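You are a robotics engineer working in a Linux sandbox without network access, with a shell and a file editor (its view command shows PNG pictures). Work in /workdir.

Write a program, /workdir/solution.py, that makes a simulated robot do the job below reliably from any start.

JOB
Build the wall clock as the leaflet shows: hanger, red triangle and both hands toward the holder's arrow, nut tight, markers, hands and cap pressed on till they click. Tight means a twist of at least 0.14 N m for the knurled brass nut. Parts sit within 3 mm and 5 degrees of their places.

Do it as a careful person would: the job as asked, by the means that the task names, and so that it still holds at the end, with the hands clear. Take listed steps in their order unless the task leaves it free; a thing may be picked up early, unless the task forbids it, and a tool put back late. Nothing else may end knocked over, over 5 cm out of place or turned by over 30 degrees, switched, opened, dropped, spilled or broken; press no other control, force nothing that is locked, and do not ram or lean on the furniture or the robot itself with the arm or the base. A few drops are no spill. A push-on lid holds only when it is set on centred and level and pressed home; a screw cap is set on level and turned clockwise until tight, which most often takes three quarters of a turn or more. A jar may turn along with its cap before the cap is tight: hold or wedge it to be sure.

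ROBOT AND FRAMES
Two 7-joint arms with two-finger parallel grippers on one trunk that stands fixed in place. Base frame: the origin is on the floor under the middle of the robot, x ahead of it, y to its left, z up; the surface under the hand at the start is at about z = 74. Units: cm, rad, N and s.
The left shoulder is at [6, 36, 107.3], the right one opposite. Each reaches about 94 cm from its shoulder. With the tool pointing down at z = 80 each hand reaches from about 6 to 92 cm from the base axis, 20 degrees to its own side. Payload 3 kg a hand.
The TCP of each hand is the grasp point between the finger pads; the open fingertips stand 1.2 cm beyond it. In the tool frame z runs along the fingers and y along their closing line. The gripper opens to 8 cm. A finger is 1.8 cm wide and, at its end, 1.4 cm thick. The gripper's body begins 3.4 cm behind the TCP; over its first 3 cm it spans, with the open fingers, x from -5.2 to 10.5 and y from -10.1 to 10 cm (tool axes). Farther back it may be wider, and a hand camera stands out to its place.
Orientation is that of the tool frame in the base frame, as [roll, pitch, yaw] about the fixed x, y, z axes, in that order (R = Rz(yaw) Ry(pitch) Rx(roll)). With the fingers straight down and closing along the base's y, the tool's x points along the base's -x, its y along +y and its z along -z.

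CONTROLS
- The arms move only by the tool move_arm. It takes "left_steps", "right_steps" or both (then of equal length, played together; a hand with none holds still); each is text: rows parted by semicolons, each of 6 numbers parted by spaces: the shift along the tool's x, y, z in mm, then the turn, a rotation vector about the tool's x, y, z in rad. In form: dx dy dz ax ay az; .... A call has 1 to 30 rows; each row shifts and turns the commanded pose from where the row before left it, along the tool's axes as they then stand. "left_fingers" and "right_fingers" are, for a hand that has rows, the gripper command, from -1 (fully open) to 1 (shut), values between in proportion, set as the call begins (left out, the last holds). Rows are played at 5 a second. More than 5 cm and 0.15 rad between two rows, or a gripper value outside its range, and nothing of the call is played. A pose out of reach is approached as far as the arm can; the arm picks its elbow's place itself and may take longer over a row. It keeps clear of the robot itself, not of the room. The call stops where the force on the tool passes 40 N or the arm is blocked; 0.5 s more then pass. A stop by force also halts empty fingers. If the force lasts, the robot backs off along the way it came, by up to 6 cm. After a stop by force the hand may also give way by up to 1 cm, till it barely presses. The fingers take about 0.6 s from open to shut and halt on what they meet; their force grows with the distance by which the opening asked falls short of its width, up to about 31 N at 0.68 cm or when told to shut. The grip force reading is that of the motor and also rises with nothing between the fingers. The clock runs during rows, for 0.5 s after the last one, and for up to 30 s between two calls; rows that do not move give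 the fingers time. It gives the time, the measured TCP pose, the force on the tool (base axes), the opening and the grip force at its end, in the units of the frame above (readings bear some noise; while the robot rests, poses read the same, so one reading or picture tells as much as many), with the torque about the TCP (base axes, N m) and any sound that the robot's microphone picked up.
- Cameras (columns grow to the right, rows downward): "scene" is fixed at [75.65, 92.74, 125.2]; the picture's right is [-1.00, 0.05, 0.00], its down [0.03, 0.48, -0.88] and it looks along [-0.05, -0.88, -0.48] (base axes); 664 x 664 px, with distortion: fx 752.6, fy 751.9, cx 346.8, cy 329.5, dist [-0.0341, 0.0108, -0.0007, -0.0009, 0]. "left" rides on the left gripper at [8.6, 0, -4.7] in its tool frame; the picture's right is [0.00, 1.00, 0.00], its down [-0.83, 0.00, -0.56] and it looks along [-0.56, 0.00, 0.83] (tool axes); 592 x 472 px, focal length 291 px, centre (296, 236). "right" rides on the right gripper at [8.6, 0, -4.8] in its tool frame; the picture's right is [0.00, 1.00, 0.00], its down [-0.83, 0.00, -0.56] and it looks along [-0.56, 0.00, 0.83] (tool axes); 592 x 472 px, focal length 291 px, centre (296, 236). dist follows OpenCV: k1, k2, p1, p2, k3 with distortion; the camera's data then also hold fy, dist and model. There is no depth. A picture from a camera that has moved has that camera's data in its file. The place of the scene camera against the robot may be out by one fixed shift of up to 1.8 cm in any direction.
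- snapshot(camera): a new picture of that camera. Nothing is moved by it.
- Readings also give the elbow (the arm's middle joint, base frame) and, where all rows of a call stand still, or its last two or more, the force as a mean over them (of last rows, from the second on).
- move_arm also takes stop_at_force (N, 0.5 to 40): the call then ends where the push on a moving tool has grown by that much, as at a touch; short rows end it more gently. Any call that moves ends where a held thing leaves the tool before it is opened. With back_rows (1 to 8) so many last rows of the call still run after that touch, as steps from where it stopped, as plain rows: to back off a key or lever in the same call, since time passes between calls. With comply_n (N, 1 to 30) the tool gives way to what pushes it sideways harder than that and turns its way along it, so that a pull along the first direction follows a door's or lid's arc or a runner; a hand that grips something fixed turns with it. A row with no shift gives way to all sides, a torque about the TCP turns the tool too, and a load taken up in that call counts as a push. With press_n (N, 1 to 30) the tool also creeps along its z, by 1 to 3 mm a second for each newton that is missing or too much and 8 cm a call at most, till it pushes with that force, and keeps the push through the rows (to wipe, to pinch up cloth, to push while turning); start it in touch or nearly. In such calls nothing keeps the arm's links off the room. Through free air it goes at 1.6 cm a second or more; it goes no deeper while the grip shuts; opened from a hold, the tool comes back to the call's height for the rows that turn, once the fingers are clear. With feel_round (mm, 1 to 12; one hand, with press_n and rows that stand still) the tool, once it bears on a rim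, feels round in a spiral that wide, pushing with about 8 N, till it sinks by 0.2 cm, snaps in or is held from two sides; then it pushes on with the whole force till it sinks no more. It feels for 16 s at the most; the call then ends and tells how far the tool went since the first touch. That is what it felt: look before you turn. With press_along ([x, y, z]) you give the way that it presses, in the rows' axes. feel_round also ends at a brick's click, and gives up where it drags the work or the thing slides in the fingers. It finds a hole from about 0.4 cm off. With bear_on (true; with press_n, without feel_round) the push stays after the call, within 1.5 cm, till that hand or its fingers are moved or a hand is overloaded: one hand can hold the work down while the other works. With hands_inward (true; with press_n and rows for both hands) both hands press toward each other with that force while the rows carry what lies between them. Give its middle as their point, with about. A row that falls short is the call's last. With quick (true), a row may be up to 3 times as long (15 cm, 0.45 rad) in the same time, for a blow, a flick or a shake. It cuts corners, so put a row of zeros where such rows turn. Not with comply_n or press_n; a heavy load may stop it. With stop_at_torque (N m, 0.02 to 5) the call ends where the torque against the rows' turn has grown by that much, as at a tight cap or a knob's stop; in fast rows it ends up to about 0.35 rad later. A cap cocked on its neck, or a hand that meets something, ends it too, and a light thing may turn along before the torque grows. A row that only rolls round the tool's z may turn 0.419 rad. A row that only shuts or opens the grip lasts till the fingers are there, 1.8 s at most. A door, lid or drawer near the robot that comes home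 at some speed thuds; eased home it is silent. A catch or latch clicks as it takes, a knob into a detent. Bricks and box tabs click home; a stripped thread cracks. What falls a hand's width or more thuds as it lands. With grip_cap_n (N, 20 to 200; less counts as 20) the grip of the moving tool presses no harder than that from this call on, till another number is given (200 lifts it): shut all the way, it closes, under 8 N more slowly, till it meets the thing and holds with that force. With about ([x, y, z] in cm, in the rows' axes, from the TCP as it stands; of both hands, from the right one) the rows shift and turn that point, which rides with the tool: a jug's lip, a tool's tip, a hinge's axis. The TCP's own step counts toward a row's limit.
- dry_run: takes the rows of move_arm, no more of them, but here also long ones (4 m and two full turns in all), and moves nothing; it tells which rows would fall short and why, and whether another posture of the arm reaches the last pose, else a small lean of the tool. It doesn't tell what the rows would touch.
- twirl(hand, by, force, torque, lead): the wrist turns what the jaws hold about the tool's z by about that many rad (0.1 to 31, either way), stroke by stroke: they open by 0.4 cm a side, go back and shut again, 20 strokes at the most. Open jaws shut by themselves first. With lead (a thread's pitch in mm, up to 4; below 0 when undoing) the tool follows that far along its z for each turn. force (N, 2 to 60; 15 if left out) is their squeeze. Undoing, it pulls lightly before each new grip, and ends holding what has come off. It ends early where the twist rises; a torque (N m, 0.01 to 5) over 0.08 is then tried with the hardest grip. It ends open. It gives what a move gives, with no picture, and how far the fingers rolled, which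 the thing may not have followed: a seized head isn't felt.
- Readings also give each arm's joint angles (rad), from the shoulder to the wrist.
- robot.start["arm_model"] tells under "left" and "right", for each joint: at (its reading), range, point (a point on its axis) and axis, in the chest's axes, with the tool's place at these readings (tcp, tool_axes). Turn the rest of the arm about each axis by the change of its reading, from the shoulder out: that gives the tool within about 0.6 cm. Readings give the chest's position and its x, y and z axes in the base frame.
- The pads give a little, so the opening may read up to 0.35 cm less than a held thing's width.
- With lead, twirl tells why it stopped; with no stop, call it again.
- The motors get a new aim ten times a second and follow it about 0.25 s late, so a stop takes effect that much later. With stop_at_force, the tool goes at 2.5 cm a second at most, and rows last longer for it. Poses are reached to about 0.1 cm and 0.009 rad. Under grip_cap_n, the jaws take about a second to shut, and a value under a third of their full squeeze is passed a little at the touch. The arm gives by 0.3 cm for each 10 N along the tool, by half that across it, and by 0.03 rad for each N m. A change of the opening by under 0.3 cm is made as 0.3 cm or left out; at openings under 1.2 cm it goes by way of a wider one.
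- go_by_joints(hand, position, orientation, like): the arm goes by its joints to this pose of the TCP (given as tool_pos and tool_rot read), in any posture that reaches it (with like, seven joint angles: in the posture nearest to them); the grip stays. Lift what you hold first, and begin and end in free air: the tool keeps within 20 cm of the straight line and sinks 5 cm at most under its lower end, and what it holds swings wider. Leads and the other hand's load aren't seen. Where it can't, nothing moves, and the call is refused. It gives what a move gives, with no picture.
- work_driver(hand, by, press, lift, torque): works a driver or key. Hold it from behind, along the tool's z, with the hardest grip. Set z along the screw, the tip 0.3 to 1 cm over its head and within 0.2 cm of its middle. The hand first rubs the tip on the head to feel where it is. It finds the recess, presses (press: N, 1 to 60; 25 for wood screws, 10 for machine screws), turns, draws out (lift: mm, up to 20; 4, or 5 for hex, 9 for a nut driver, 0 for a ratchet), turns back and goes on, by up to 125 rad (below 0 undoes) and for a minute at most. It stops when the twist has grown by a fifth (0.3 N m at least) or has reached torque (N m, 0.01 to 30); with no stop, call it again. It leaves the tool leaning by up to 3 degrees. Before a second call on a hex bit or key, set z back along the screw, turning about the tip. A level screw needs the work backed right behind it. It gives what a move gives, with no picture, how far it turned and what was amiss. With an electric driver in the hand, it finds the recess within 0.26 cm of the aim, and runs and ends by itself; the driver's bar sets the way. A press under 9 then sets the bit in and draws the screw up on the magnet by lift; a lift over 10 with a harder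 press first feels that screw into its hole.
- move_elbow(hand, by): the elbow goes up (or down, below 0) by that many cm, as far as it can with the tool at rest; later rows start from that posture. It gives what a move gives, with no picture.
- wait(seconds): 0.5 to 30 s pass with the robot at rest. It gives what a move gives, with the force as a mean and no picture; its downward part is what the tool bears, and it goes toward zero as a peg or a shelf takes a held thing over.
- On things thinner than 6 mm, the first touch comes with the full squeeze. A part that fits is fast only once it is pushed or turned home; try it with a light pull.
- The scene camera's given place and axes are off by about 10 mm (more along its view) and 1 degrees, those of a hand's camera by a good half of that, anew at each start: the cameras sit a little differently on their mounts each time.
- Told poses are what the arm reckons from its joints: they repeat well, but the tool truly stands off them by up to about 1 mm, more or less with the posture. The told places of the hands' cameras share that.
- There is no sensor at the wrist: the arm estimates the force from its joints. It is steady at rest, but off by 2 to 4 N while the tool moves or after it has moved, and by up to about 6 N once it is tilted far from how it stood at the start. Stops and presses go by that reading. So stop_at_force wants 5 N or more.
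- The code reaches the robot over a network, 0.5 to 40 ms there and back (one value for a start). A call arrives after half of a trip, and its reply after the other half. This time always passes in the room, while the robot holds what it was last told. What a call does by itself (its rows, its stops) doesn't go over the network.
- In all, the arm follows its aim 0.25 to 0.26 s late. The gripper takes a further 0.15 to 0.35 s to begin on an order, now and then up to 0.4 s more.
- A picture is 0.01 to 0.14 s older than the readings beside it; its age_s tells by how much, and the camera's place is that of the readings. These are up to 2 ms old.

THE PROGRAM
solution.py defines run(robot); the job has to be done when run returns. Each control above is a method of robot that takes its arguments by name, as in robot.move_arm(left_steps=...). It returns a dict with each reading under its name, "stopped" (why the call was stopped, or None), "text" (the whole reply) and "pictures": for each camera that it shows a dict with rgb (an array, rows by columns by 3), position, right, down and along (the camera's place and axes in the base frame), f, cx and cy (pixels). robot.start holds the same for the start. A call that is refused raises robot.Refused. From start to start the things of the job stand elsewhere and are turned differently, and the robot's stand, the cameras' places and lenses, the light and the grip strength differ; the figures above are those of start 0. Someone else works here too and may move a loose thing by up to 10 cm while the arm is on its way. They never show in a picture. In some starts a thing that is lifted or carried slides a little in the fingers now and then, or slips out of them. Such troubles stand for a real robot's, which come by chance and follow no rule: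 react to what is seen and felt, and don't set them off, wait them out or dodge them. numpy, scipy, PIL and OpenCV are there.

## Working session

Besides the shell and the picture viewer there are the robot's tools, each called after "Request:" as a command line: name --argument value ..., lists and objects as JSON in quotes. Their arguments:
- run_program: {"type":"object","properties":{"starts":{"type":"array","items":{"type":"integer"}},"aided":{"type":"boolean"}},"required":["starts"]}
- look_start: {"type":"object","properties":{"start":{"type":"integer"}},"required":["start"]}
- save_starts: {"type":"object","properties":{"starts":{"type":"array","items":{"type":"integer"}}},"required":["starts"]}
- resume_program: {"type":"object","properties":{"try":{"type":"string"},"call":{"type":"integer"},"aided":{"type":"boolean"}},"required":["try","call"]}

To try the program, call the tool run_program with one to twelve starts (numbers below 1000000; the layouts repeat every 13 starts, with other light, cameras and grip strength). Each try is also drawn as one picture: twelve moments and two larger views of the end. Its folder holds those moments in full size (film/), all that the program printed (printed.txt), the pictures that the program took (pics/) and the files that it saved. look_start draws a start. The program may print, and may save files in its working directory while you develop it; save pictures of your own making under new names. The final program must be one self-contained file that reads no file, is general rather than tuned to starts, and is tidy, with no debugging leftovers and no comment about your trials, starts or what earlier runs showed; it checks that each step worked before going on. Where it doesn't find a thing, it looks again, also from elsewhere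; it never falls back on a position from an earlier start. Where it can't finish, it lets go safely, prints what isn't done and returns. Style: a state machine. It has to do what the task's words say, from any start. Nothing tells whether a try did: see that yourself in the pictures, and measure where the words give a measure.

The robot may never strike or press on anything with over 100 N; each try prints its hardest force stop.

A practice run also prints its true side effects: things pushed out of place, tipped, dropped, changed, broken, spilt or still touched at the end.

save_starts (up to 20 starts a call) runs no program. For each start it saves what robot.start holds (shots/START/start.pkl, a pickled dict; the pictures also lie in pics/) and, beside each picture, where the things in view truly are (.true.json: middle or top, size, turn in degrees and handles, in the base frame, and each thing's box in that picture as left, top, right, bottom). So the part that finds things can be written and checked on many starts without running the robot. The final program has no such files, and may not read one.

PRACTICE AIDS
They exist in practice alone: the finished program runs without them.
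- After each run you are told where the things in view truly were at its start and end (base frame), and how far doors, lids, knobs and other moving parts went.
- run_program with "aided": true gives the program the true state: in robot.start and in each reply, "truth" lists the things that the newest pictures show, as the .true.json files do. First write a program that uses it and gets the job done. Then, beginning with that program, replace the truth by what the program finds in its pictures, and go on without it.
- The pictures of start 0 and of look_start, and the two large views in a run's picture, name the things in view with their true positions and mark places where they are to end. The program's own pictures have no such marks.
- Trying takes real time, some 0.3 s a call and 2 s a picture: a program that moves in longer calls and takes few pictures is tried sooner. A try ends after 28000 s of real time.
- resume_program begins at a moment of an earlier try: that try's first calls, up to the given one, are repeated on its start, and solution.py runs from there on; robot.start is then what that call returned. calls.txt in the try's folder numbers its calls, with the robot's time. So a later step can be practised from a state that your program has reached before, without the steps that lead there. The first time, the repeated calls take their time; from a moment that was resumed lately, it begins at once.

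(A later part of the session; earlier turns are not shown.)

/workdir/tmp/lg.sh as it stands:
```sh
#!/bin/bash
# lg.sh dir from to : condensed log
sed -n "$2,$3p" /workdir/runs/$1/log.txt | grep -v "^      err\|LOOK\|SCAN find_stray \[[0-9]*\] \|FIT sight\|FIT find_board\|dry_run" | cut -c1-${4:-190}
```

Request:
run_program --starts '[57,58,59,60,61,62,63,64,65,66,67,68]' --aided true

```text
start 57: the program ran to its end; ended at 1216 s after 760 calls; force stops 0; side effects: none; picture: runs/070_start57/film.png
truly, at the start (base frame, cm): clock movement middle [86.9, 34.6, 77.4], turned -16.0 degrees; red rubber spacer middle [84.6, -5.6, 75.8], turned -91.0 degrees; blue resin dial middle [64.2, 39.2, 80.5], turned -129.0 degrees; steel washer middle [84.5, -11.6, 75.7], turned -91.0 degrees; knurled brass nut middle [84.5, -17.6, 75.2], turned -91.0 degrees; large gold marker middle [59.1, -1.3, 75.6], turned -87.0 degrees; large gold marker middle [59.3, -5.5, 75.6], turned -87.0 degrees; large gold marker middle [63.5, -1.1, 75.6], turned -87.0 degrees; large gold marker middle [63.7, -5.3, 75.6], turned -87.0 degrees; small white marker middle [59.5, -9.7, 75.6], turned -87.0 degrees; small white marker middle [59.8, -13.9, 75.6], turned -87.0 degrees; small white marker middle [60.0, -18.1, 75.6], turned -87.0 degrees; small white marker middle [60.2, -22.3, 75.6], turned -87.0 degrees; small white marker middle [63.9, -9.5, 75.6], turned -87.0 degrees; small white marker middle [64.1, -13.7, 75.6], turned -87.0 degrees; small white marker middle [64.4, -17.9, 75.6], turned -87.0 degrees
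truly, at the end (base frame, cm): blue resin dial middle [73.1, 14.9, 77.8], turned -91.0 degrees; knurled brass nut middle [73.1, 14.9, 78.9], turned -102.0 degrees; large gold marker middle [80.9, 14.7, 78.5], turned -60.0 degrees; large gold marker middle [72.9, 7.1, 78.5], turned -86.0 degrees; large gold marker middle [73.2, 22.7, 78.5], turned -54.0 degrees; large gold marker middle [65.3, 15.0, 78.5], turned -77.0 degrees; small white marker middle [79.9, 18.7, 78.5], turned -58.0 degrees; small white marker middle [79.8, 10.9, 78.5], turned -63.0 degrees; small white marker middle [76.9, 8.1, 78.5], turned -72.0 degrees; small white marker middle [66.4, 18.9, 78.5], turned -62.0 degrees; small white marker middle [77.1, 21.6, 78.5], turned -56.0 degrees; small white marker middle [69.3, 21.7, 78.5], turned -61.0 degrees; small white marker middle [69.1, 8.2, 78.5], turned -65.0 degrees; small white marker middle [66.3, 11.1, 78.5], turned -66.0 degrees; short hour hand middle [74.9, 14.9, 79.8], turned -91.0 degrees; long minute hand middle [75.9, 14.9, 80.7], turned -91.0 degrees
the clock is built

start 58: the program ran to its end; ended at 1185 s after 738 calls; force stops 0; side effects: none; picture: runs/070_start58/film.png
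truly, at the start (base frame, cm): clock movement middle [88.9, 35.9, 77.4], turned -14.0 degrees; red rubber spacer middle [81.8, -10.6, 75.8], turned -93.0 degrees; blue resin dial middle [62.0, 43.3, 80.5], turned -105.0 degrees; steel washer middle [81.5, -16.6, 75.7], turned -93.0 degrees; knurled brass nut middle [81.2, -22.6, 75.2], turned -93.0 degrees; large gold marker middle [59.7, -4.2, 75.6], turned -83.0 degrees; large gold marker middle [60.2, -8.4, 75.6], turned -83.0 degrees; large gold marker middle [64.1, -3.7, 75.6], turned -83.0 degrees; large gold marker middle [64.6, -7.9, 75.6], turned -83.0 degrees; small white marker middle [60.7, -12.6, 75.6], turned -83.0 degrees; small white marker middle [61.2, -16.8, 75.6], turned -83.0 degrees; small white marker middle [61.7, -20.9, 75.6], turned -83.0 degrees; small white marker middle [62.1, -25.1, 75.6], turned -83.0 degrees; small white marker middle [65.1, -12.1, 75.6], turned -83.0 degrees; small white marker middle [65.5, -16.3, 75.6], turned -83.0 degrees; small white marker middle [66.0, -20.4, 75.6], turned -83.0 degrees
truly, at the end (base frame, cm): blue resin dial middle [72.9, 15.0, 77.8], turned -89.0 degrees; knurled brass nut middle [72.9, 14.9, 78.9], turned -97.0 degrees; large gold marker middle [80.7, 15.1, 78.5], turned -59.0 degrees; large gold marker middle [73.0, 7.2, 78.5], turned -73.0 degrees; large gold marker middle [72.8, 22.8, 78.5], turned -55.0 degrees; large gold marker middle [65.1, 14.9, 78.5], turned -63.0 degrees; small white marker middle [79.6, 19.0, 78.5], turned -58.0 degrees; small white marker middle [79.7, 11.2, 78.5], turned -63.0 degrees; small white marker middle [76.9, 8.3, 78.5], turned -72.0 degrees; small white marker middle [66.1, 18.8, 78.5],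 turned -49.0 degrees; small white marker middle [76.7, 21.8, 78.5], turned -56.0 degrees; small white marker middle [68.9, 21.7, 78.5], turned -62.0 degrees; small white marker middle [69.1, 8.2, 78.5], turned -69.0 degrees; small white marker middle [66.2, 11.0, 78.5], turned -51.0 degrees; short hour hand middle [74.8, 14.9, 79.8], turned -90.0 degrees; long minute hand middle [75.8, 14.9, 80.7], turned -90.0 degrees
the clock is built

start 59: the program ran to its end; ended at 1330 s after 846 calls; force stops 0; side effects: none; picture: runs/070_start59/film.png
truly, at the start (base frame, cm): clock movement middle [85.5, 40.0, 77.4], turned -2.0 degrees; red rubber spacer middle [85.2, -5.8, 75.8], turned -86.0 degrees; blue resin dial middle [68.3, 45.7, 80.5], turned -63.0 degrees; steel washer middle [85.5, -11.8, 75.7], turned -86.0 degrees; knurled brass nut middle [85.9, -17.8, 75.2], turned -86.0 degrees; large gold marker middle [66.3, -3.9, 75.6], turned -93.0 degrees; large gold marker middle [66.0, -8.1, 75.6], turned -93.0 degrees; large gold marker middle [70.7, -4.2, 75.6], turned -93.0 degrees; large gold marker middle [70.4, -8.4, 75.6], turned -93.0 degrees; small white marker middle [65.8, -12.3, 75.6], turned -93.0 degrees; small white marker middle [65.6, -16.5, 75.6], turned -93.0 degrees; small white marker middle [65.3, -20.7, 75.6], turned -93.0 degrees; small white marker middle [65.1, -24.9, 75.6], turned -93.0 degrees; small white marker middle [70.2, -12.6, 75.6], turned -93.0 degrees; small white marker middle [70.0, -16.7, 75.6], turned -93.0 degrees; small white marker middle [69.7, -20.9, 75.6], turned -93.0 degrees
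truly, at the end (base frame, cm): blue resin dial middle [72.9, 15.1, 77.8], turned -92.0 degrees; knurled brass nut middle [73.0, 15.1, 78.9], turned -108.0 degrees; large gold marker middle [80.7, 14.8, 78.5], turned -60.0 degrees; large gold marker middle [72.6, 7.3, 78.5], turned -86.0 degrees; large gold marker middle [73.1, 22.9, 78.5], turned -54.0 degrees; large gold marker middle [65.1, 15.3, 78.5], turned -78.0 degrees; small white marker middle [79.8, 18.8, 78.5], turned -73.0 degrees; small white marker middle [79.5, 11.0, 78.5], turned -63.0 degrees; small white marker middle [76.6, 8.2, 78.5], turned -72.0 degrees; small white marker middle [66.3, 19.2, 78.5], turned -61.0 degrees; small white marker middle [77.0, 21.7, 78.5], turned -73.0 degrees; small white marker middle [69.2, 22.0, 78.5], turned -60.0 degrees; small white marker middle [68.8, 8.5, 78.5], turned -68.0 degrees; small white marker middle [66.0, 11.4, 78.5], turned -66.0 degrees; short hour hand middle [74.8, 15.0, 79.8], turned -92.0 degrees; long minute hand middle [75.8, 15.0, 80.7], turned -91.0 degrees
movement: the movement does not go on
the clock is built

start 60: the program ran to its end; ended at 1252 s after 773 calls; force stops 0; side effects: none; picture: runs/070_start60/film.png
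truly, at the start (base frame, cm): clock movement middle [86.3, 35.2, 77.4], turned -55.0 degrees; red rubber spacer middle [84.1, -6.6, 75.8], turned -93.0 degrees; blue resin dial middle [66.0, 41.6, 80.5], turned -99.0 degrees; steel washer middle [83.8, -12.6, 75.7], turned -93.0 degrees; knurled brass nut middle [83.5, -18.6, 75.2], turned -93.0 degrees; large gold marker middle [59.5, -5.1, 75.6], turned -74.0 degrees; large gold marker middle [60.7, -9.1, 75.6], turned -74.0 degrees; large gold marker middle [63.8, -3.9, 75.6], turned -74.0 degrees; large gold marker middle [64.9, -7.9, 75.6], turned -74.0 degrees; small white marker middle [61.9, -13.2, 75.6], turned -74.0 degrees; small white marker middle [63.1, -17.2, 75.6], turned -74.0 degrees; small white marker middle [64.3, -21.2, 75.6], turned -74.0 degrees; small white marker middle [65.5, -25.3, 75.6], turned -74.0 degrees; small white marker middle [66.1, -11.9, 75.6], turned -74.0 degrees; small white marker middle [67.3, -16.0, 75.6], turned -74.0 degrees; small white marker middle [68.5, -20.0, 75.6], turned -74.0 degrees
truly, at the end (base frame, cm): blue resin dial middle [73.0, 15.1, 77.8], turned -92.0 degrees; knurled brass nut middle [73.1, 15.1, 78.9], turned -108.0 degrees; large gold marker middle [80.8, 14.9, 78.5], turned -44.0 degrees; large gold marker middle [72.8, 7.3, 78.5], turned -68.0 degrees; large gold marker middle [73.2, 22.9, 78.5], turned -55.0 degrees; large gold marker middle [65.2, 15.3, 78.5], turned -61.0 degrees; small white marker middle [79.9, 18.8, 78.5], turned -42.0 degrees; small white marker middle [79.6, 11.0, 78.5], turned -48.0 degrees; small white marker middle [76.7, 8.2, 78.5], turned -58.0 degrees; small white marker middle [66.4, 19.2, 78.5], turned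 -48.0 degrees; small white marker middle [77.1, 21.7, 78.5], turned -41.0 degrees; small white marker middle [69.3, 22.0, 78.5], turned -47.0 degrees; small white marker middle [68.9, 8.5, 78.5], turned -53.0 degrees; small white marker middle [66.1, 11.4, 78.5], turned -51.0 degrees; short hour hand middle [74.9, 15.0, 79.8], turned -91.0 degrees; long minute hand middle [75.9, 15.0, 80.7], turned -92.0 degrees
the clock is built

start 61: the program ran to its end; ended at 1203 s after 734 calls; force stops 0; side effects: none; picture: runs/070_start61/film.png
truly, at the start (base frame, cm): clock movement middle [83.4, 43.1, 77.4], turned 16.0 degrees; red rubber spacer middle [81.8, -10.3, 75.8], turned -99.0 degrees; blue resin dial middle [59.2, 44.7, 80.5], turned -100.0 degrees; steel washer middle [80.8, -16.2, 75.7], turned -99.0 degrees; knurled brass nut middle [79.8, -22.2, 75.2], turned -99.0 degrees; large gold marker middle [57.7, -3.9, 75.6], turned -89.0 degrees; large gold marker middle [57.8, -8.1, 75.6], turned -89.0 degrees; large gold marker middle [62.1, -3.8, 75.6], turned -89.0 degrees; large gold marker middle [62.2, -8.0, 75.6], turned -89.0 degrees; small white marker middle [57.9, -12.3, 75.6], turned -89.0 degrees; small white marker middle [58.0, -16.5, 75.6], turned -89.0 degrees; small white marker middle [58.1, -20.7, 75.6], turned -89.0 degrees; small white marker middle [58.2, -24.9, 75.6], turned -89.0 degrees; small white marker middle [62.3, -12.2, 75.6], turned -89.0 degrees; small white marker middle [62.4, -16.4, 75.6], turned -89.0 degrees; small white marker middle [62.5, -20.6, 75.6], turned -89.0 degrees
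truly, at the end (base frame, cm): blue resin dial middle [73.1, 15.1, 77.8], turned -91.0 degrees; knurled brass nut middle [73.1, 15.0, 78.9], turned -104.0 degrees; large gold marker middle [80.9, 14.9, 78.5], turned -60.0 degrees; large gold marker middle [72.9, 7.3, 78.5], turned -86.0 degrees; large gold marker middle [73.3, 22.9, 78.5], turned -55.0 degrees; large gold marker middle [65.3, 15.3, 78.5], turned -77.0 degrees; small white marker middle [79.9, 18.8, 78.5], turned -57.0 degrees; small white marker middle [79.8, 11.0, 78.5], turned -63.0 degrees; small white marker middle [76.8, 8.2, 78.5], turned -71.0 degrees; small white marker middle [66.4, 19.1, 78.5], turned -60.0 degrees; small white marker middle [77.2, 21.7, 78.5], turned -55.0 degrees; small white marker middle [69.4, 21.9, 78.5], turned -61.0 degrees; small white marker middle [69.0, 8.4, 78.5], turned -68.0 degrees; small white marker middle [66.2, 11.3, 78.5], turned -66.0 degrees; short hour hand middle [74.9, 15.0, 79.8], turned -91.0 degrees; long minute hand middle [75.9, 15.0, 80.7], turned -91.0 degrees
the clock is built

start 62: the program ran to its end; ended at 1452 s after 841 calls; force stops 1, the hardest at 40 N; side effects: none; picture: runs/070_start62/film.png
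truly, at the start (base frame, cm): clock movement middle [85.4, 35.6, 77.4], turned -4.0 degrees; red rubber spacer middle [74.9, -11.1, 75.8], turned -91.0 degrees; blue resin dial middle [66.5, 47.3, 80.5], turned -125.0 degrees; steel washer middle [74.8, -17.1, 75.7], turned -91.0 degrees; knurled brass nut middle [74.7, -23.1, 75.2], turned -91.0 degrees; large gold marker middle [58.0, -2.8, 75.6], turned -89.0 degrees; large gold marker middle [58.1, -7.0, 75.6], turned -89.0 degrees; large gold marker middle [62.4, -2.7, 75.6], turned -89.0 degrees; large gold marker middle [62.5, -6.9, 75.6], turned -89.0 degrees; small white marker middle [58.1, -11.2, 75.6], turned -89.0 degrees; small white marker middle [58.1, -15.4, 75.6], turned -89.0 degrees; small white marker middle [58.2, -19.6, 75.6], turned -89.0 degrees; small white marker middle [58.2, -23.8, 75.6], turned -89.0 degrees; small white marker middle [62.5, -11.1, 75.6], turned -89.0 degrees; small white marker middle [62.5, -15.3, 75.6], turned -89.0 degrees; small white marker middle [62.6, -19.5, 75.6], turned -89.0 degrees
truly, at the end (base frame, cm): blue resin dial middle [73.1, 15.1, 77.8], turned -90.0 degrees; knurled brass nut middle [73.0, 15.1, 78.9], turned -113.0 degrees; large gold marker middle [80.9, 15.1, 78.5], turned -60.0 degrees; large gold marker middle [73.1, 7.3, 78.5], turned -85.0 degrees; large gold marker middle [73.1, 22.9, 78.5], turned -55.0 degrees; large gold marker middle [65.3, 15.1, 78.5], turned -77.0 degrees; small white marker middle [79.8, 19.0, 78.5], turned -57.0 degrees; small white marker middle [79.9, 11.2, 78.5], turned -63.0 degrees; small white marker middle [77.0, 8.4, 78.5], turned -71.0 degrees; small white marker middle [66.3, 19.0, 78.5],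 turned -61.0 degrees; small white marker middle [77.0, 21.9, 78.5], turned -56.0 degrees; small white marker middle [69.2, 21.9, 78.5], turned -61.0 degrees; small white marker middle [69.2, 8.3, 78.5], turned -67.0 degrees; small white marker middle [66.4, 11.2, 78.5], turned -65.0 degrees; short hour hand middle [74.9, 15.1, 79.8], turned -90.0 degrees; long minute hand middle [75.9, 15.1, 80.7], turned -90.0 degrees
cap: the cap is not in the fingers
the clock is built

start 63: the program ran to its end; ended at 1507 s after 910 calls; force stops 0; side effects: none; picture: runs/070_start63/film.png
truly, at the start (base frame, cm): clock movement middle [87.1, 37.5, 77.4], turned -15.0 degrees; red rubber spacer middle [81.3, -6.3, 75.8], turned -78.0 degrees; blue resin dial middle [65.7, 46.4, 80.5], turned -111.0 degrees; steel washer middle [82.6, -12.2, 75.7], turned -78.0 degrees; knurled brass nut middle [83.8, -18.0, 75.2], turned -78.0 degrees; large gold marker middle [62.6, -2.0, 75.6], turned -100.0 degrees; large gold marker middle [61.8, -6.1, 75.6], turned -100.0 degrees; large gold marker middle [66.9, -2.7, 75.6], turned -100.0 degrees; large gold marker middle [66.2, -6.9, 75.6], turned -100.0 degrees; small white marker middle [61.1, -10.3, 75.6], turned -100.0 degrees; small white marker middle [60.4, -14.4, 75.6], turned -100.0 degrees; small white marker middle [59.6, -18.5, 75.6], turned -100.0 degrees; small white marker middle [58.9, -22.7, 75.6], turned -100.0 degrees; small white marker middle [65.4, -11.0, 75.6], turned -100.0 degrees; small white marker middle [64.7, -15.2, 75.6], turned -100.0 degrees; small white marker middle [64.0, -19.3, 75.6], turned -100.0 degrees
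truly, at the end (base frame, cm): blue resin dial middle [73.0, 15.1, 77.8], turned -90.0 degrees; knurled brass nut middle [73.1, 15.1, 78.9], turned -90.0 degrees; large gold marker middle [80.8, 15.1, 78.5], turned -119.0 degrees; large gold marker middle [73.0, 7.3, 78.5], turned -101.0 degrees; large gold marker middle [73.1, 22.9, 78.5], turned -114.0 degrees; large gold marker middle [65.2, 15.2, 78.5], turned -75.0 degrees; small white marker middle [79.8, 19.0, 78.5], turned -72.0 degrees; small white marker middle [66.2, 11.3, 78.5], turned -78.0 degrees; small white marker middle [69.2, 21.9, 78.5], turned -77.0 degrees; small white marker middle [69.1, 8.4, 78.5], turned -85.0 degrees; small white marker middle [77.0, 21.9, 78.5], turned -71.0 degrees; small white marker middle [79.7, 11.2, 78.5], turned -79.0 degrees; small white marker middle [76.9, 8.3, 78.5], turned -88.0 degrees; small white marker middle [66.3, 19.1, 78.5], turned -63.0 degrees; short hour hand middle [74.9, 15.1, 79.8], turned -91.0 degrees; long minute hand middle [75.9, 15.1, 80.7], turned -90.0 degrees
washer: the right arm was stopped: stopped in row 12 (right hand): the held thing left the tool; the commanded pose is now the measured one
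white marker: the left arm was stopped: stopped in row 11 (left hand): the held thing left the tool; the commanded pose is now the measured one
white marker: the white marker does not go on
the clock is built

start 64: the program ran to its end; ended at 1281 s after 786 calls; force stops 0; side effects: none; picture: runs/070_start64/film.png
truly, at the start (base frame, cm): clock movement middle [82.8, 40.5, 77.4], turned -19.0 degrees; red rubber spacer middle [86.6, -8.5, 75.8], turned -92.0 degrees; blue resin dial middle [64.5, 40.4, 80.5], turned -70.0 degrees; steel washer middle [86.3, -14.5, 75.7], turned -92.0 degrees; knurled brass nut middle [86.1, -20.5, 75.2], turned -92.0 degrees; large gold marker middle [64.9, -9.6, 75.6], turned -97.0 degrees; large gold marker middle [64.5, -13.7, 75.6], turned -97.0 degrees; large gold marker middle [69.3, -10.1, 75.6], turned -97.0 degrees; large gold marker middle [68.8, -14.2, 75.6], turned -97.0 degrees; small white marker middle [64.0, -17.9, 75.6], turned -97.0 degrees; small white marker middle [63.5, -22.1, 75.6], turned -97.0 degrees; small white marker middle [63.0, -26.3, 75.6], turned -97.0 degrees; small white marker middle [62.6, -30.4, 75.6], turned -97.0 degrees; small white marker middle [68.4, -18.4, 75.6], turned -97.0 degrees; small white marker middle [67.9, -22.6, 75.6], turned -97.0 degrees; small white marker middle [67.4, -26.8, 75.6], turned -97.0 degrees
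truly, at the end (base frame, cm): blue resin dial middle [73.0, 15.0, 77.8], turned -91.0 degrees; knurled brass nut middle [73.0, 15.0, 78.9], turned -107.0 degrees; large gold marker middle [80.8, 14.9, 78.5], turned -60.0 degrees; large gold marker middle [72.8, 7.2, 78.5], turned -87.0 degrees; large gold marker middle [73.1, 22.8, 78.5], turned -54.0 degrees; large gold marker middle [65.2, 15.1, 78.5], turned -79.0 degrees; small white marker middle [79.8, 18.8, 78.5], turned -74.0 degrees; small white marker middle [79.6, 11.0, 78.5], turned -63.0 degrees; small white marker middle [76.8, 8.2, 78.5], turned -72.0 degrees; small white marker middle [66.3, 19.0, 78.5], turned -63.0 degrees; small white marker middle [77.0, 21.7, 78.5], turned -72.0 degrees; small white marker middle [69.2, 21.8, 78.5], turned -61.0 degrees; small white marker middle [69.0, 8.3, 78.5], turned -69.0 degrees; small white marker middle [66.1, 11.2, 78.5], turned -65.0 degrees; short hour hand middle [74.9, 15.0, 79.8], turned -91.0 degrees; long minute hand middle [75.9, 15.0, 80.7], turned -91.0 degrees
the clock is built

start 65: the program ran to its end; ended at 1647 s after 891 calls; force stops 0; side effects: none; picture: runs/070_start65/film.png
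truly, at the start (base frame, cm): clock movement middle [80.4, 40.3, 77.4], turned -22.0 degrees; red rubber spacer middle [83.4, -7.6, 75.8], turned -92.0 degrees; blue resin dial middle [63.3, 42.1, 80.5], turned -84.0 degrees; steel washer middle [83.3, -13.6, 75.7], turned -92.0 degrees; knurled brass nut middle [83.1, -19.6, 75.2], turned -92.0 degrees; large gold marker middle [64.7, -4.8, 75.6], turned -100.0 degrees; large gold marker middle [63.9, -9.0, 75.6], turned -100.0 degrees; large gold marker middle [69.0, -5.6, 75.6], turned -100.0 degrees; large gold marker middle [68.2, -9.8, 75.6], turned -100.0 degrees; small white marker middle [63.1, -13.1, 75.6], turned -100.0 degrees; small white marker middle [62.4, -17.2, 75.6], turned -100.0 degrees; small white marker middle [61.6, -21.4, 75.6], turned -100.0 degrees; small white marker middle [60.9, -25.5, 75.6], turned -100.0 degrees; small white marker middle [67.5, -13.9, 75.6], turned -100.0 degrees; small white marker middle [66.7, -18.0, 75.6], turned -100.0 degrees; small white marker middle [65.9, -22.2, 75.6], turned -100.0 degrees
truly, at the end (base frame, cm): blue resin dial middle [73.0, 15.1, 77.8], turned -92.0 degrees; knurled brass nut middle [73.1, 15.1, 78.9], turned -114.0 degrees; large gold marker middle [80.8, 14.8, 78.5], turned -135.0 degrees; large gold marker middle [72.7, 7.3, 78.5], turned -86.0 degrees; large gold marker middle [73.3, 22.9, 78.5], turned -70.0 degrees; large gold marker middle [65.2, 15.4, 78.5], turned -77.0 degrees; small white marker middle [68.8, 8.5, 78.5], turned 101.0 degrees; small white marker middle [77.1, 21.7, 78.5], turned -72.0 degrees; small white marker middle [76.6, 8.2, 78.5], turned -77.0 degrees; small white marker middle [66.4, 19.2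, 78.5], turned -61.0 degrees; small white marker middle [79.9, 18.7, 78.5], turned -72.0 degrees; small white marker middle [79.6, 10.9, 78.5], turned -79.0 degrees; small white marker middle [69.3, 22.0, 78.5], turned -75.0 degrees; small white marker middle [66.1, 11.4, 78.5], turned -66.0 degrees; short hour hand middle [74.9, 15.0, 79.8], turned -91.0 degrees; long minute hand middle [75.9, 15.0, 80.7], turned -91.0 degrees
white marker: the left arm was stopped: stopped in row 7 (left hand): the held thing left the tool; the commanded pose is now the measured one
white marker: the right arm was stopped: stopped in row 9 (right hand): the held thing left the tool; the commanded pose is now the measured one
the clock is built

start 66: the program ran to its end; ended at 1176 s after 730 calls; force stops 0; side effects: none; picture: runs/070_start66/film.png
truly, at the start (base frame, cm): clock movement middle [87.0, 35.8, 77.4], turned -45.0 degrees; red rubber spacer middle [85.9, -9.3, 75.8], turned -97.0 degrees; blue resin dial middle [64.6, 37.0, 80.5], turned -92.0 degrees; steel washer middle [85.1, -15.3, 75.7], turned -97.0 degrees; knurled brass nut middle [84.4, -21.2, 75.2], turned -97.0 degrees; large gold marker middle [64.7, -8.1, 75.6], turned -85.0 degrees; large gold marker middle [65.0, -12.3, 75.6], turned -85.0 degrees; large gold marker middle [69.1, -7.8, 75.6], turned -85.0 degrees; large gold marker middle [69.4, -12.0, 75.6], turned -85.0 degrees; small white marker middle [65.4, -16.5, 75.6], turned -85.0 degrees; small white marker middle [65.7, -20.7, 75.6], turned -85.0 degrees; small white marker middle [66.0, -24.9, 75.6], turned -85.0 degrees; small white marker middle [66.4, -29.1, 75.6], turned -85.0 degrees; small white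 marker middle [69.7, -16.1, 75.6], turned -85.0 degrees; small white marker middle [70.1, -20.3, 75.6], turned -85.0 degrees; small white marker middle [70.4, -24.5, 75.6], turned -85.0 degrees
truly, at the end (base frame, cm): blue resin dial middle [73.1, 15.1, 77.8], turned -89.0 degrees; knurled brass nut middle [73.1, 15.0, 78.9], turned -96.0 degrees; large gold marker middle [80.9, 15.2, 78.5], turned -60.0 degrees; large gold marker middle [73.3, 7.3, 78.5], turned -72.0 degrees; large gold marker middle [72.9, 22.9, 78.5], turned -54.0 degrees; large gold marker middle [65.3, 14.9, 78.5], turned -62.0 degrees; small white marker middle [79.8, 19.1, 78.5], turned -57.0 degrees; small white marker middle [79.9, 11.3, 78.5], turned -62.0 degrees; small white marker middle [77.1, 8.4, 78.5], turned -56.0 degrees; small white marker middle [66.3, 18.8, 78.5], turned -48.0 degrees; small white marker middle [76.9, 21.9, 78.5], turned -55.0 degrees; small white marker middle [69.1, 21.7, 78.5], turned -61.0 degrees; small white marker middle [69.3, 8.2, 78.5], turned -54.0 degrees; small white marker middle [66.4, 11.0, 78.5], turned -51.0 degrees; short hour hand middle [74.9, 15.0, 79.8], turned -90.0 degrees; long minute hand middle [75.9, 15.0, 80.7], turned -90.0 degrees
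movement: the movement is no longer where it was
the clock is built

start 67: the program ran to its end; ended at 1205 s after 747 calls; force stops 0; side effects: none; picture: runs/070_start67/film.png
truly, at the start (base frame, cm): clock movement middle [86.8, 37.9, 77.4], turned -18.0 degrees; red rubber spacer middle [84.8, -3.5, 75.8], turned -88.0 degrees; blue resin dial middle [66.9, 44.7, 80.5], turned -129.0 degrees; steel washer middle [85.0, -9.5, 75.7], turned -88.0 degrees; knurled brass nut middle [85.2, -15.5, 75.2], turned -88.0 degrees; large gold marker middle [60.4, -0.5, 75.6], turned -91.0 degrees; large gold marker middle [60.3, -4.7, 75.6], turned -91.0 degrees; large gold marker middle [64.8, -0.6, 75.6], turned -91.0 degrees; large gold marker middle [64.7, -4.8, 75.6], turned -91.0 degrees; small white marker middle [60.3, -8.9, 75.6], turned -91.0 degrees; small white marker middle [60.2, -13.1, 75.6], turned -91.0 degrees; small white marker middle [60.1, -17.3, 75.6], turned -91.0 degrees; small white marker middle [60.0, -21.5, 75.6], turned -91.0 degrees; small white marker middle [64.7, -9.0, 75.6], turned -91.0 degrees; small white marker middle [64.6, -13.2, 75.6], turned -91.0 degrees; small white marker middle [64.5, -17.4, 75.6], turned -91.0 degrees
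truly, at the end (base frame, cm): blue resin dial middle [72.9, 15.1, 77.8], turned -92.0 degrees; knurled brass nut middle [73.0, 15.0, 78.9], turned -101.0 degrees; large gold marker middle [80.7, 14.8, 78.5], turned -59.0 degrees; large gold marker middle [72.7, 7.3, 78.5], turned -85.0 degrees; large gold marker middle [73.1, 22.8, 78.5], turned -55.0 degrees; large gold marker middle [65.1, 15.3, 78.5], turned -78.0 degrees; small white marker middle [79.8, 18.7, 78.5], turned -56.0 degrees; small white marker middle [79.5, 11.0, 78.5], turned -64.0 degrees; small white marker middle [76.6, 8.2, 78.5], turned -70.0 degrees; small white marker middle [66.3, 19.2, 78.5], turned -62.0 degrees; small white marker middle [77.0, 21.7, 78.5], turned -70.0 degrees; small white marker middle [69.2, 21.9, 78.5], turned -61.0 degrees; small white marker middle [68.8, 8.4, 78.5], turned -68.0 degrees; small white marker middle [66.0, 11.4, 78.5], turned -64.0 degrees; short hour hand middle [74.8, 15.0, 79.8], turned -91.0 degrees; long minute hand middle [75.8, 15.0, 80.7], turned -91.0 degrees
the clock is built

start 68: the program ran to its end; ended at 1200 s after 757 calls; force stops 0; side effects: none; picture: runs/070_start68/film.png
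truly, at the start (base frame, cm): clock movement middle [81.7, 41.7, 77.4], turned -7.0 degrees; red rubber spacer middle [84.6, -0.6, 75.8], turned -93.0 degrees; blue resin dial middle [61.0, 40.0, 80.5], turned -135.0 degrees; steel washer middle [84.2, -6.6, 75.7], turned -93.0 degrees; knurled brass nut middle [83.9, -12.6, 75.2], turned -93.0 degrees; large gold marker middle [65.1, -1.4, 75.6], turned -102.0 degrees; large gold marker middle [64.2, -5.5, 75.6], turned -102.0 degrees; large gold marker middle [69.4, -2.3, 75.6], turned -102.0 degrees; large gold marker middle [68.5, -6.4, 75.6], turned -102.0 degrees; small white marker middle [63.4, -9.6, 75.6], turned -102.0 degrees; small white marker middle [62.5, -13.7, 75.6], turned -102.0 degrees; small white marker middle [61.6, -17.8, 75.6], turned -102.0 degrees; small white marker middle [60.8, -21.9, 75.6], turned -102.0 degrees; small white marker middle [67.7, -10.5, 75.6], turned -102.0 degrees; small white marker middle [66.8, -14.6, 75.6], turned -102.0 degrees; small white marker middle [65.9, -18.7, 75.6], turned -102.0 degrees
truly, at the end (base frame, cm): blue resin dial middle [73.0, 15.1, 77.8], turned -92.0 degrees; knurled brass nut middle [73.1, 15.1, 78.9], turned -109.0 degrees; large gold marker middle [80.8, 14.9, 78.5], turned -74.0 degrees; large gold marker middle [72.8, 7.3, 78.5], turned -101.0 degrees; large gold marker middle [73.2, 22.9, 78.5], turned -115.0 degrees; large gold marker middle [65.2, 15.4, 78.5], turned -79.0 degrees; small white marker middle [79.9, 18.8, 78.5], turned -72.0 degrees; small white marker middle [79.6, 11.0, 78.5], turned -79.0 degrees; small white marker middle [76.7, 8.3, 78.5], turned -87.0 degrees; small white marker middle [66.4, 19.2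, 78.5], turned -75.0 degrees; small white marker middle [77.1, 21.8, 78.5], turned -71.0 degrees; small white marker middle [69.3, 22.0, 78.5], turned -75.0 degrees; small white marker middle [68.9, 8.5, 78.5], turned -83.0 degrees; small white marker middle [66.1, 11.4, 78.5], turned -81.0 degrees; short hour hand middle [74.9, 15.0, 79.8], turned -91.0 degrees; long minute hand middle [75.9, 15.0, 80.7], turned -91.0 degrees
the clock is built
```

```bash
cd /workdir && grep -n "40 N\|PRINT" runs/070_start62/log.txt | cut -c1-220; n=$(grep -n "PRINT cap" runs/070_start62/log.txt | head -1 | cut -d: -f1); bash tmp/lg.sh 070_start62 $((n-30)) $((n+200)) 170 | grep -v "SCAN\|FIT find_st" | head -110
```

```text
1425:   #812 r 8 [ 74.62 -28.97   2.31] F [2.1 0.8 0.1] tz -0.11 op 1.72 0.2 grip_cap_n=200 right=1.0 STOP stopped in row 1 (right hand): the force on the tool passed its limit at 40 N (the readings are from after the st
1426:PRINT cap: the cap is not in the fingers
1507:PRINT the clock is built
   #797 r 3 [73.03 15.13  7.87] F [-7.  -5.8 17.6] tz 0.05 op 1.28 33.9
   MEAS [189] [73.09 15.08  6.37  0.29 -0.6   0.1 ] d [-0.    0.01  0.    0.    0.   -0.03] 0.86 T dial [73.1, 15.1, 77.8] -90.0 0
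   FIT points_so [189] [73.1  15.08  6.37  0.29 -0.6   0.07] d [ 0.01  0.    0.    0.    0.   -0.03] 0.94 T dial [73.1, 15.1, 77.8] -90.0 0
   #799 r 3 [73.   15.12  7.83] F [-5.8 -4.5 18.7] tz 0.09 op 1.28 34.2 HEARD snap
   #800 r 3 [73.01 15.12  7.83] F [-3.3 -3.5 10.3] tz 0.09 op 1.28 33.9
   #801 r 3 [73.01 15.12  7.83] F [-0.7 -1.6  4.4] tz 0.09 op 1.28 34.0
   #802 r 3 [73.01 15.12  7.83] F [-1.4  0.4  1.9] tz 0.09 op 1.28 34.6
   #803 r 4 [73.03 15.09  7.82] F [ 1.3 -0.4 -0.5] tz 0.07 op 2.28 0.1 right=0.43
   #804 r 4 [73.02 15.11 11.63] F [ 1.7  0.5 -1.9] tz 0.02 op 2.28 0.0
STATE check_part minute hand call 804 t 1388.3
   FIT find_on_seat [190] [73.08 15.11  6.41 -0.57  0.28 -0.24] d [-0.    0.04  0.07 -0.57  0.28 -0.39] 0.92 T dial [73.1, 15.1, 77.8] -90.0 0
   FIT points_so [190] [73.08 15.11  6.41 -0.57  0.28 -0.21] d [ 0.   -0.    0.    0.    0.    0.03] 1.00 T dial [73.1, 15.1, 77.8] -90.0 0
STATE find_part cap call 805 t 1388.3
   GRASP right [ 74.76 -29.14   2.39  -0.77  20.05  -0.  ] lean after 0.35 w 1.3 2.6 [0. 0. 2.] cpu 1.4
STATE pick_part cap call 806 t 1388.3
   #807 r 17 [ 74.78 -29.1    7.49] F [-0.3 -0.3 -1.3] tz -0.01 op 2.58 0.1 right=0.35
   FIT pick_part [191] [ 74.63 -29.01   0.82   0.     0.   -90.77] d [-0.13  0.14  0.01  0.    0.    0.  ] 1.00 
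   #809 r 5 [ 74.52 -28.98   4.39] F [ 1.9  0.4 -0.2] tz 0.03 op 2.58 0.0
   FIT pick_part [191, 192] [ 74.62 -29.02   0.83   0.     0.   -90.77] d [-0.02 -0.01  0.01  0.    0.    0.  ] 0.92 
   #811 r 7 [ 74.6  -28.98   2.27] F [ 3.1  0.4 -0.4] tz 0.0 op 2.58 0.1 stop_at_force=12
   #812 r 8 [ 74.62 -28.97   2.31] F [2.1 0.8 0.1] tz -0.11 op 1.72 0.2 grip_cap_n=200 right=1.0 STOP stopped in row 1 (right hand): the force on the tool passed its limi
PRINT cap: the cap is not in the fingers
STATE recover cap call 812 t 1398.4
   #813 r 7 [ 73.37 -28.96   9.56] F [ 1.7  0.  -0.4] tz -0.1 op 1.72 0.0
STATE find_part cap call 813 t 1400.3
   #814 r 13 [ 61.38 -10.11  35.27] F [2.5 0.  0.5] tz -0.09 op 7.97 0.0 right=-1.0
   #816 go_by_joints (None, 'right', array([ 0.2,  0.5, -0.1,  1.8, -0.4,  0.7, -1.9]))
   GRASP right [ 74.77 -29.03   2.4  -45.78  20.05  -0.  ] lean after 0.35 w 1.3 2.6 [0. 0. 2.] cpu 1.5
STATE pick_part cap call 817 t 1406.8
   #818 r 8 [ 74.75 -28.95   7.36] F [ 1.  -0.7  1. ] tz -0.03 op 2.56 0.0 right=0.35
   FIT pick_part [194] [ 74.68 -29.02   0.83   0.     0.   -90.78] d [-0.1   0.01  0.    0.    0.    0.  ] 1.00 
   #820 r 4 [ 74.64 -29.01   4.42] F [ 1.1  1.  -0.4] tz -0.12 op 2.56 0.0
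   FIT pick_part [194, 195] [ 74.68 -29.02   0.84   0.     0.   -90.78] d [0.01 0.   0.01 0.   0.   0.  ] 1.00 
   #822 r 7 [ 74.67 -28.92   2.38] F [1.4 0.6 1.3] tz 0.03 op 2.56 0.0 stop_at_force=12
   #823 r 8 [ 74.63 -28.94   2.39] F [1.4 0.4 1.2] tz -0.08 op 1.2 34.2 grip_cap_n=200 right=1.0
   #824 r 4 [ 74.6  -28.97   4.41] F [ 1.2  0.7 -0.9] tz -0.14 op 1.2 33.9
STATE carry_part cap call 824 t 1416.6
   #826 r 30 [73.11 15.18 11.26] F [-0.6 -0.2 -0.8] tz -0.08 op 1.2 34.6
   MEAS [196] [73.18 15.11  9.72  0.09  0.07 -7.54] d [ 0.02 -0.03  0.    0.    0.    0.  ] 0.89 T dial [73.1, 15.1, 77.8] -90.0 0
   #828 r 4 [73.13 15.2   9.71] F [0.8 1.  1.1] tz -0.02 op 1.2 34.4
   MEAS [197] [73.15 15.14  8.17 -0.2  -0.37 -7.67] d [-0.06  0.01  0.    0.    0.    0.  ] 0.96 T dial [73.1, 15.1, 77.8] -90.0 0
   #830 r 3 [73.13 15.22  9.43] F [0.4 0.5 0.7] tz -0.08 op 1.2 34.3
STATE fit_part cap call 830 t 1425.7
   #831 r 7 [73.19 15.27  9.26] F [0.9 1.4 1.6] tz -0.07 op 1.2 34.1 stop_at_force=6 STOP stopped in row 7 (right hand): the force on the tool changed by as much as was a
   #832 r 3 [72.98 15.18  8.77] F [ 1.5 -0.5  0.8] tz 0.07 op 1.2 34.2 press_n=8 feel_round=2.5 STOP stopped in row 3 (right hand): it sank and bears again, or is held fr
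   #833 r 4 [72.98 15.19  8.77] F [ 1.3 -0.1  0. ] tz 0.07 op 2.2 0.1 right=0.45
   #834 r 4 [73.02 15.13 11.77] F [ 1.2 -0.6 -0.5] tz -0.08 op 2.2 0.0
STATE check_part cap call 834 t 1434.3
   FIT find_on_seat [198] [73.09 15.15  7.33  0.11 -0.3   0.16] d [ 0.03 -0.01  0.02  0.11 -0.3   0.  ] 0.93 T dial [73.1, 15.1, 77.8] -90.0 0
STATE inspect last inspection call 835 t 1434.3
   #836 r 26 [ 58.99 -65.94  23.89] F [-0.2  0.7 -1.2] tz -0.03 op 2.2 0.0
   #837 l 17 [68.78 16.5  17.53] F [ 1.9  1.5 -0.3] tz -0.15 op 8.0 0.1 left=-1.0
   #839 l 13 [76.24 17.24 17.75] F [0.1 0.7 0. ] tz 0.0 op 8.0 0.0 left=-1.0
   FIT find_on_seat [199, 200] [80.9  15.2   4.46 -0.73 -0.22  0.15] d [-0.01  0.01  0.03 -0.73 -0.22  0.  ] 0.72 T marker [80.9, 15.1, 78.5] -60.0 0
   FIT find_on_seat [199, 200] [73.08 22.97  4.44  0.01 -0.37  0.15] d [ 0.    0.01  0.01  0.01 -0.37  0.  ] 0.82 T marker [73.1, 22.9, 78.5] -55.0 0
   FIT find_on_seat [199, 200] [73.12  7.37  4.39 -0.15  0.34  0.15] d [-0.03 -0.   -0.03 -0.15  0.34  0.  ] 0.77 T marker [73.1, 7.3, 78.5] -85.0 0
   FIT find_on_seat [199, 200] [65.31 15.14  4.42 -0.63  0.47  0.15] d [-0.01  0.01 -0.   -0.63  0.47  0.  ] 0.74 T marker [65.3, 15.1, 78.5] -77.0 0
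   FIT find_on_seat [199, 200] [79.84 19.1   4.46 -0.1   0.05  0.15] d [-0.01  0.01 -0.12 -0.1   0.05  0.  ] 0.79 T marker [79.8, 19.0, 78.5] -57.0 0
   FIT find_on_seat [199, 200] [76.98 21.92  4.45 -0.81  0.09  0.15] d [-0.01 -0.01  0.01 -0.81  0.09  0.  ] 0.80 T marker [77.0, 21.9, 78.5] -56.0 0
   FIT find_on_seat [199, 200] [79.87 11.32  4.44  0.47  0.13  0.15] d [-0.02  0.02  0.02  0.47  0.13  0.  ] 0.82 T marker [79.9, 11.2, 78.5] -63.0 0
   FIT find_on_seat [199, 200] [69.18 21.91  4.44 -0.06  0.12  0.15] d [-0.    0.01  0.02 -0.06  0.12  0.  ] 0.84 T marker [69.2, 21.9, 78.5] -61.0 0
   FIT find_on_seat [199, 200] [77.02  8.44  4.41  0.28  0.17  0.15] d [-0.02  0.01 -0.01  0.28  0.17  0.  ] 0.85 T marker [77.0, 8.4, 78.5] -71.0 0
   FIT find_on_seat [199, 200] [69.23  8.41  4.41  0.66  0.17  0.15] d [-0.01  0.01 -0.02  0.66  0.17  0.  ] 0.83 T marker [69.2, 8.3, 78.5] -67.0 0
   FIT find_on_seat [199, 200] [66.33 19.04  4.42 -0.12 -0.22  0.15] d [-0.01  0.   -0.01 -0.12 -0.22  0.  ] 0.83 T marker [66.3, 19.0, 78.5] -61.0 0
   FIT find_on_seat [199, 200] [66.35 11.24  4.41 -0.06  0.4   0.15] d [-0.02  0.   -0.01 -0.06  0.4   0.  ] 0.85 
   FIT find_on_seat [199, 200] [73.07 15.17  7.25  1.18 -1.07  0.15] d [-0.04  0.   -0.07  1.18 -1.07  0.  ] 0.97 T dial [73.1, 15.1, 77.8] -90.0 0
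   FIT inspect [199, 200] [73.04 15.17  6.41  0.24  0.38 -0.58] d [-0.07  0.01  0.1   0.24  0.38 -0.73] 0.66 T nut [73.0, 15.1, 78.9] -113.0 0
   #841 l 18 [58.97 65.9  24.03] F [ 0.7  2.6 -0.5] tz 0.03 op 8.0 0.2
PRINT the clock is built
```

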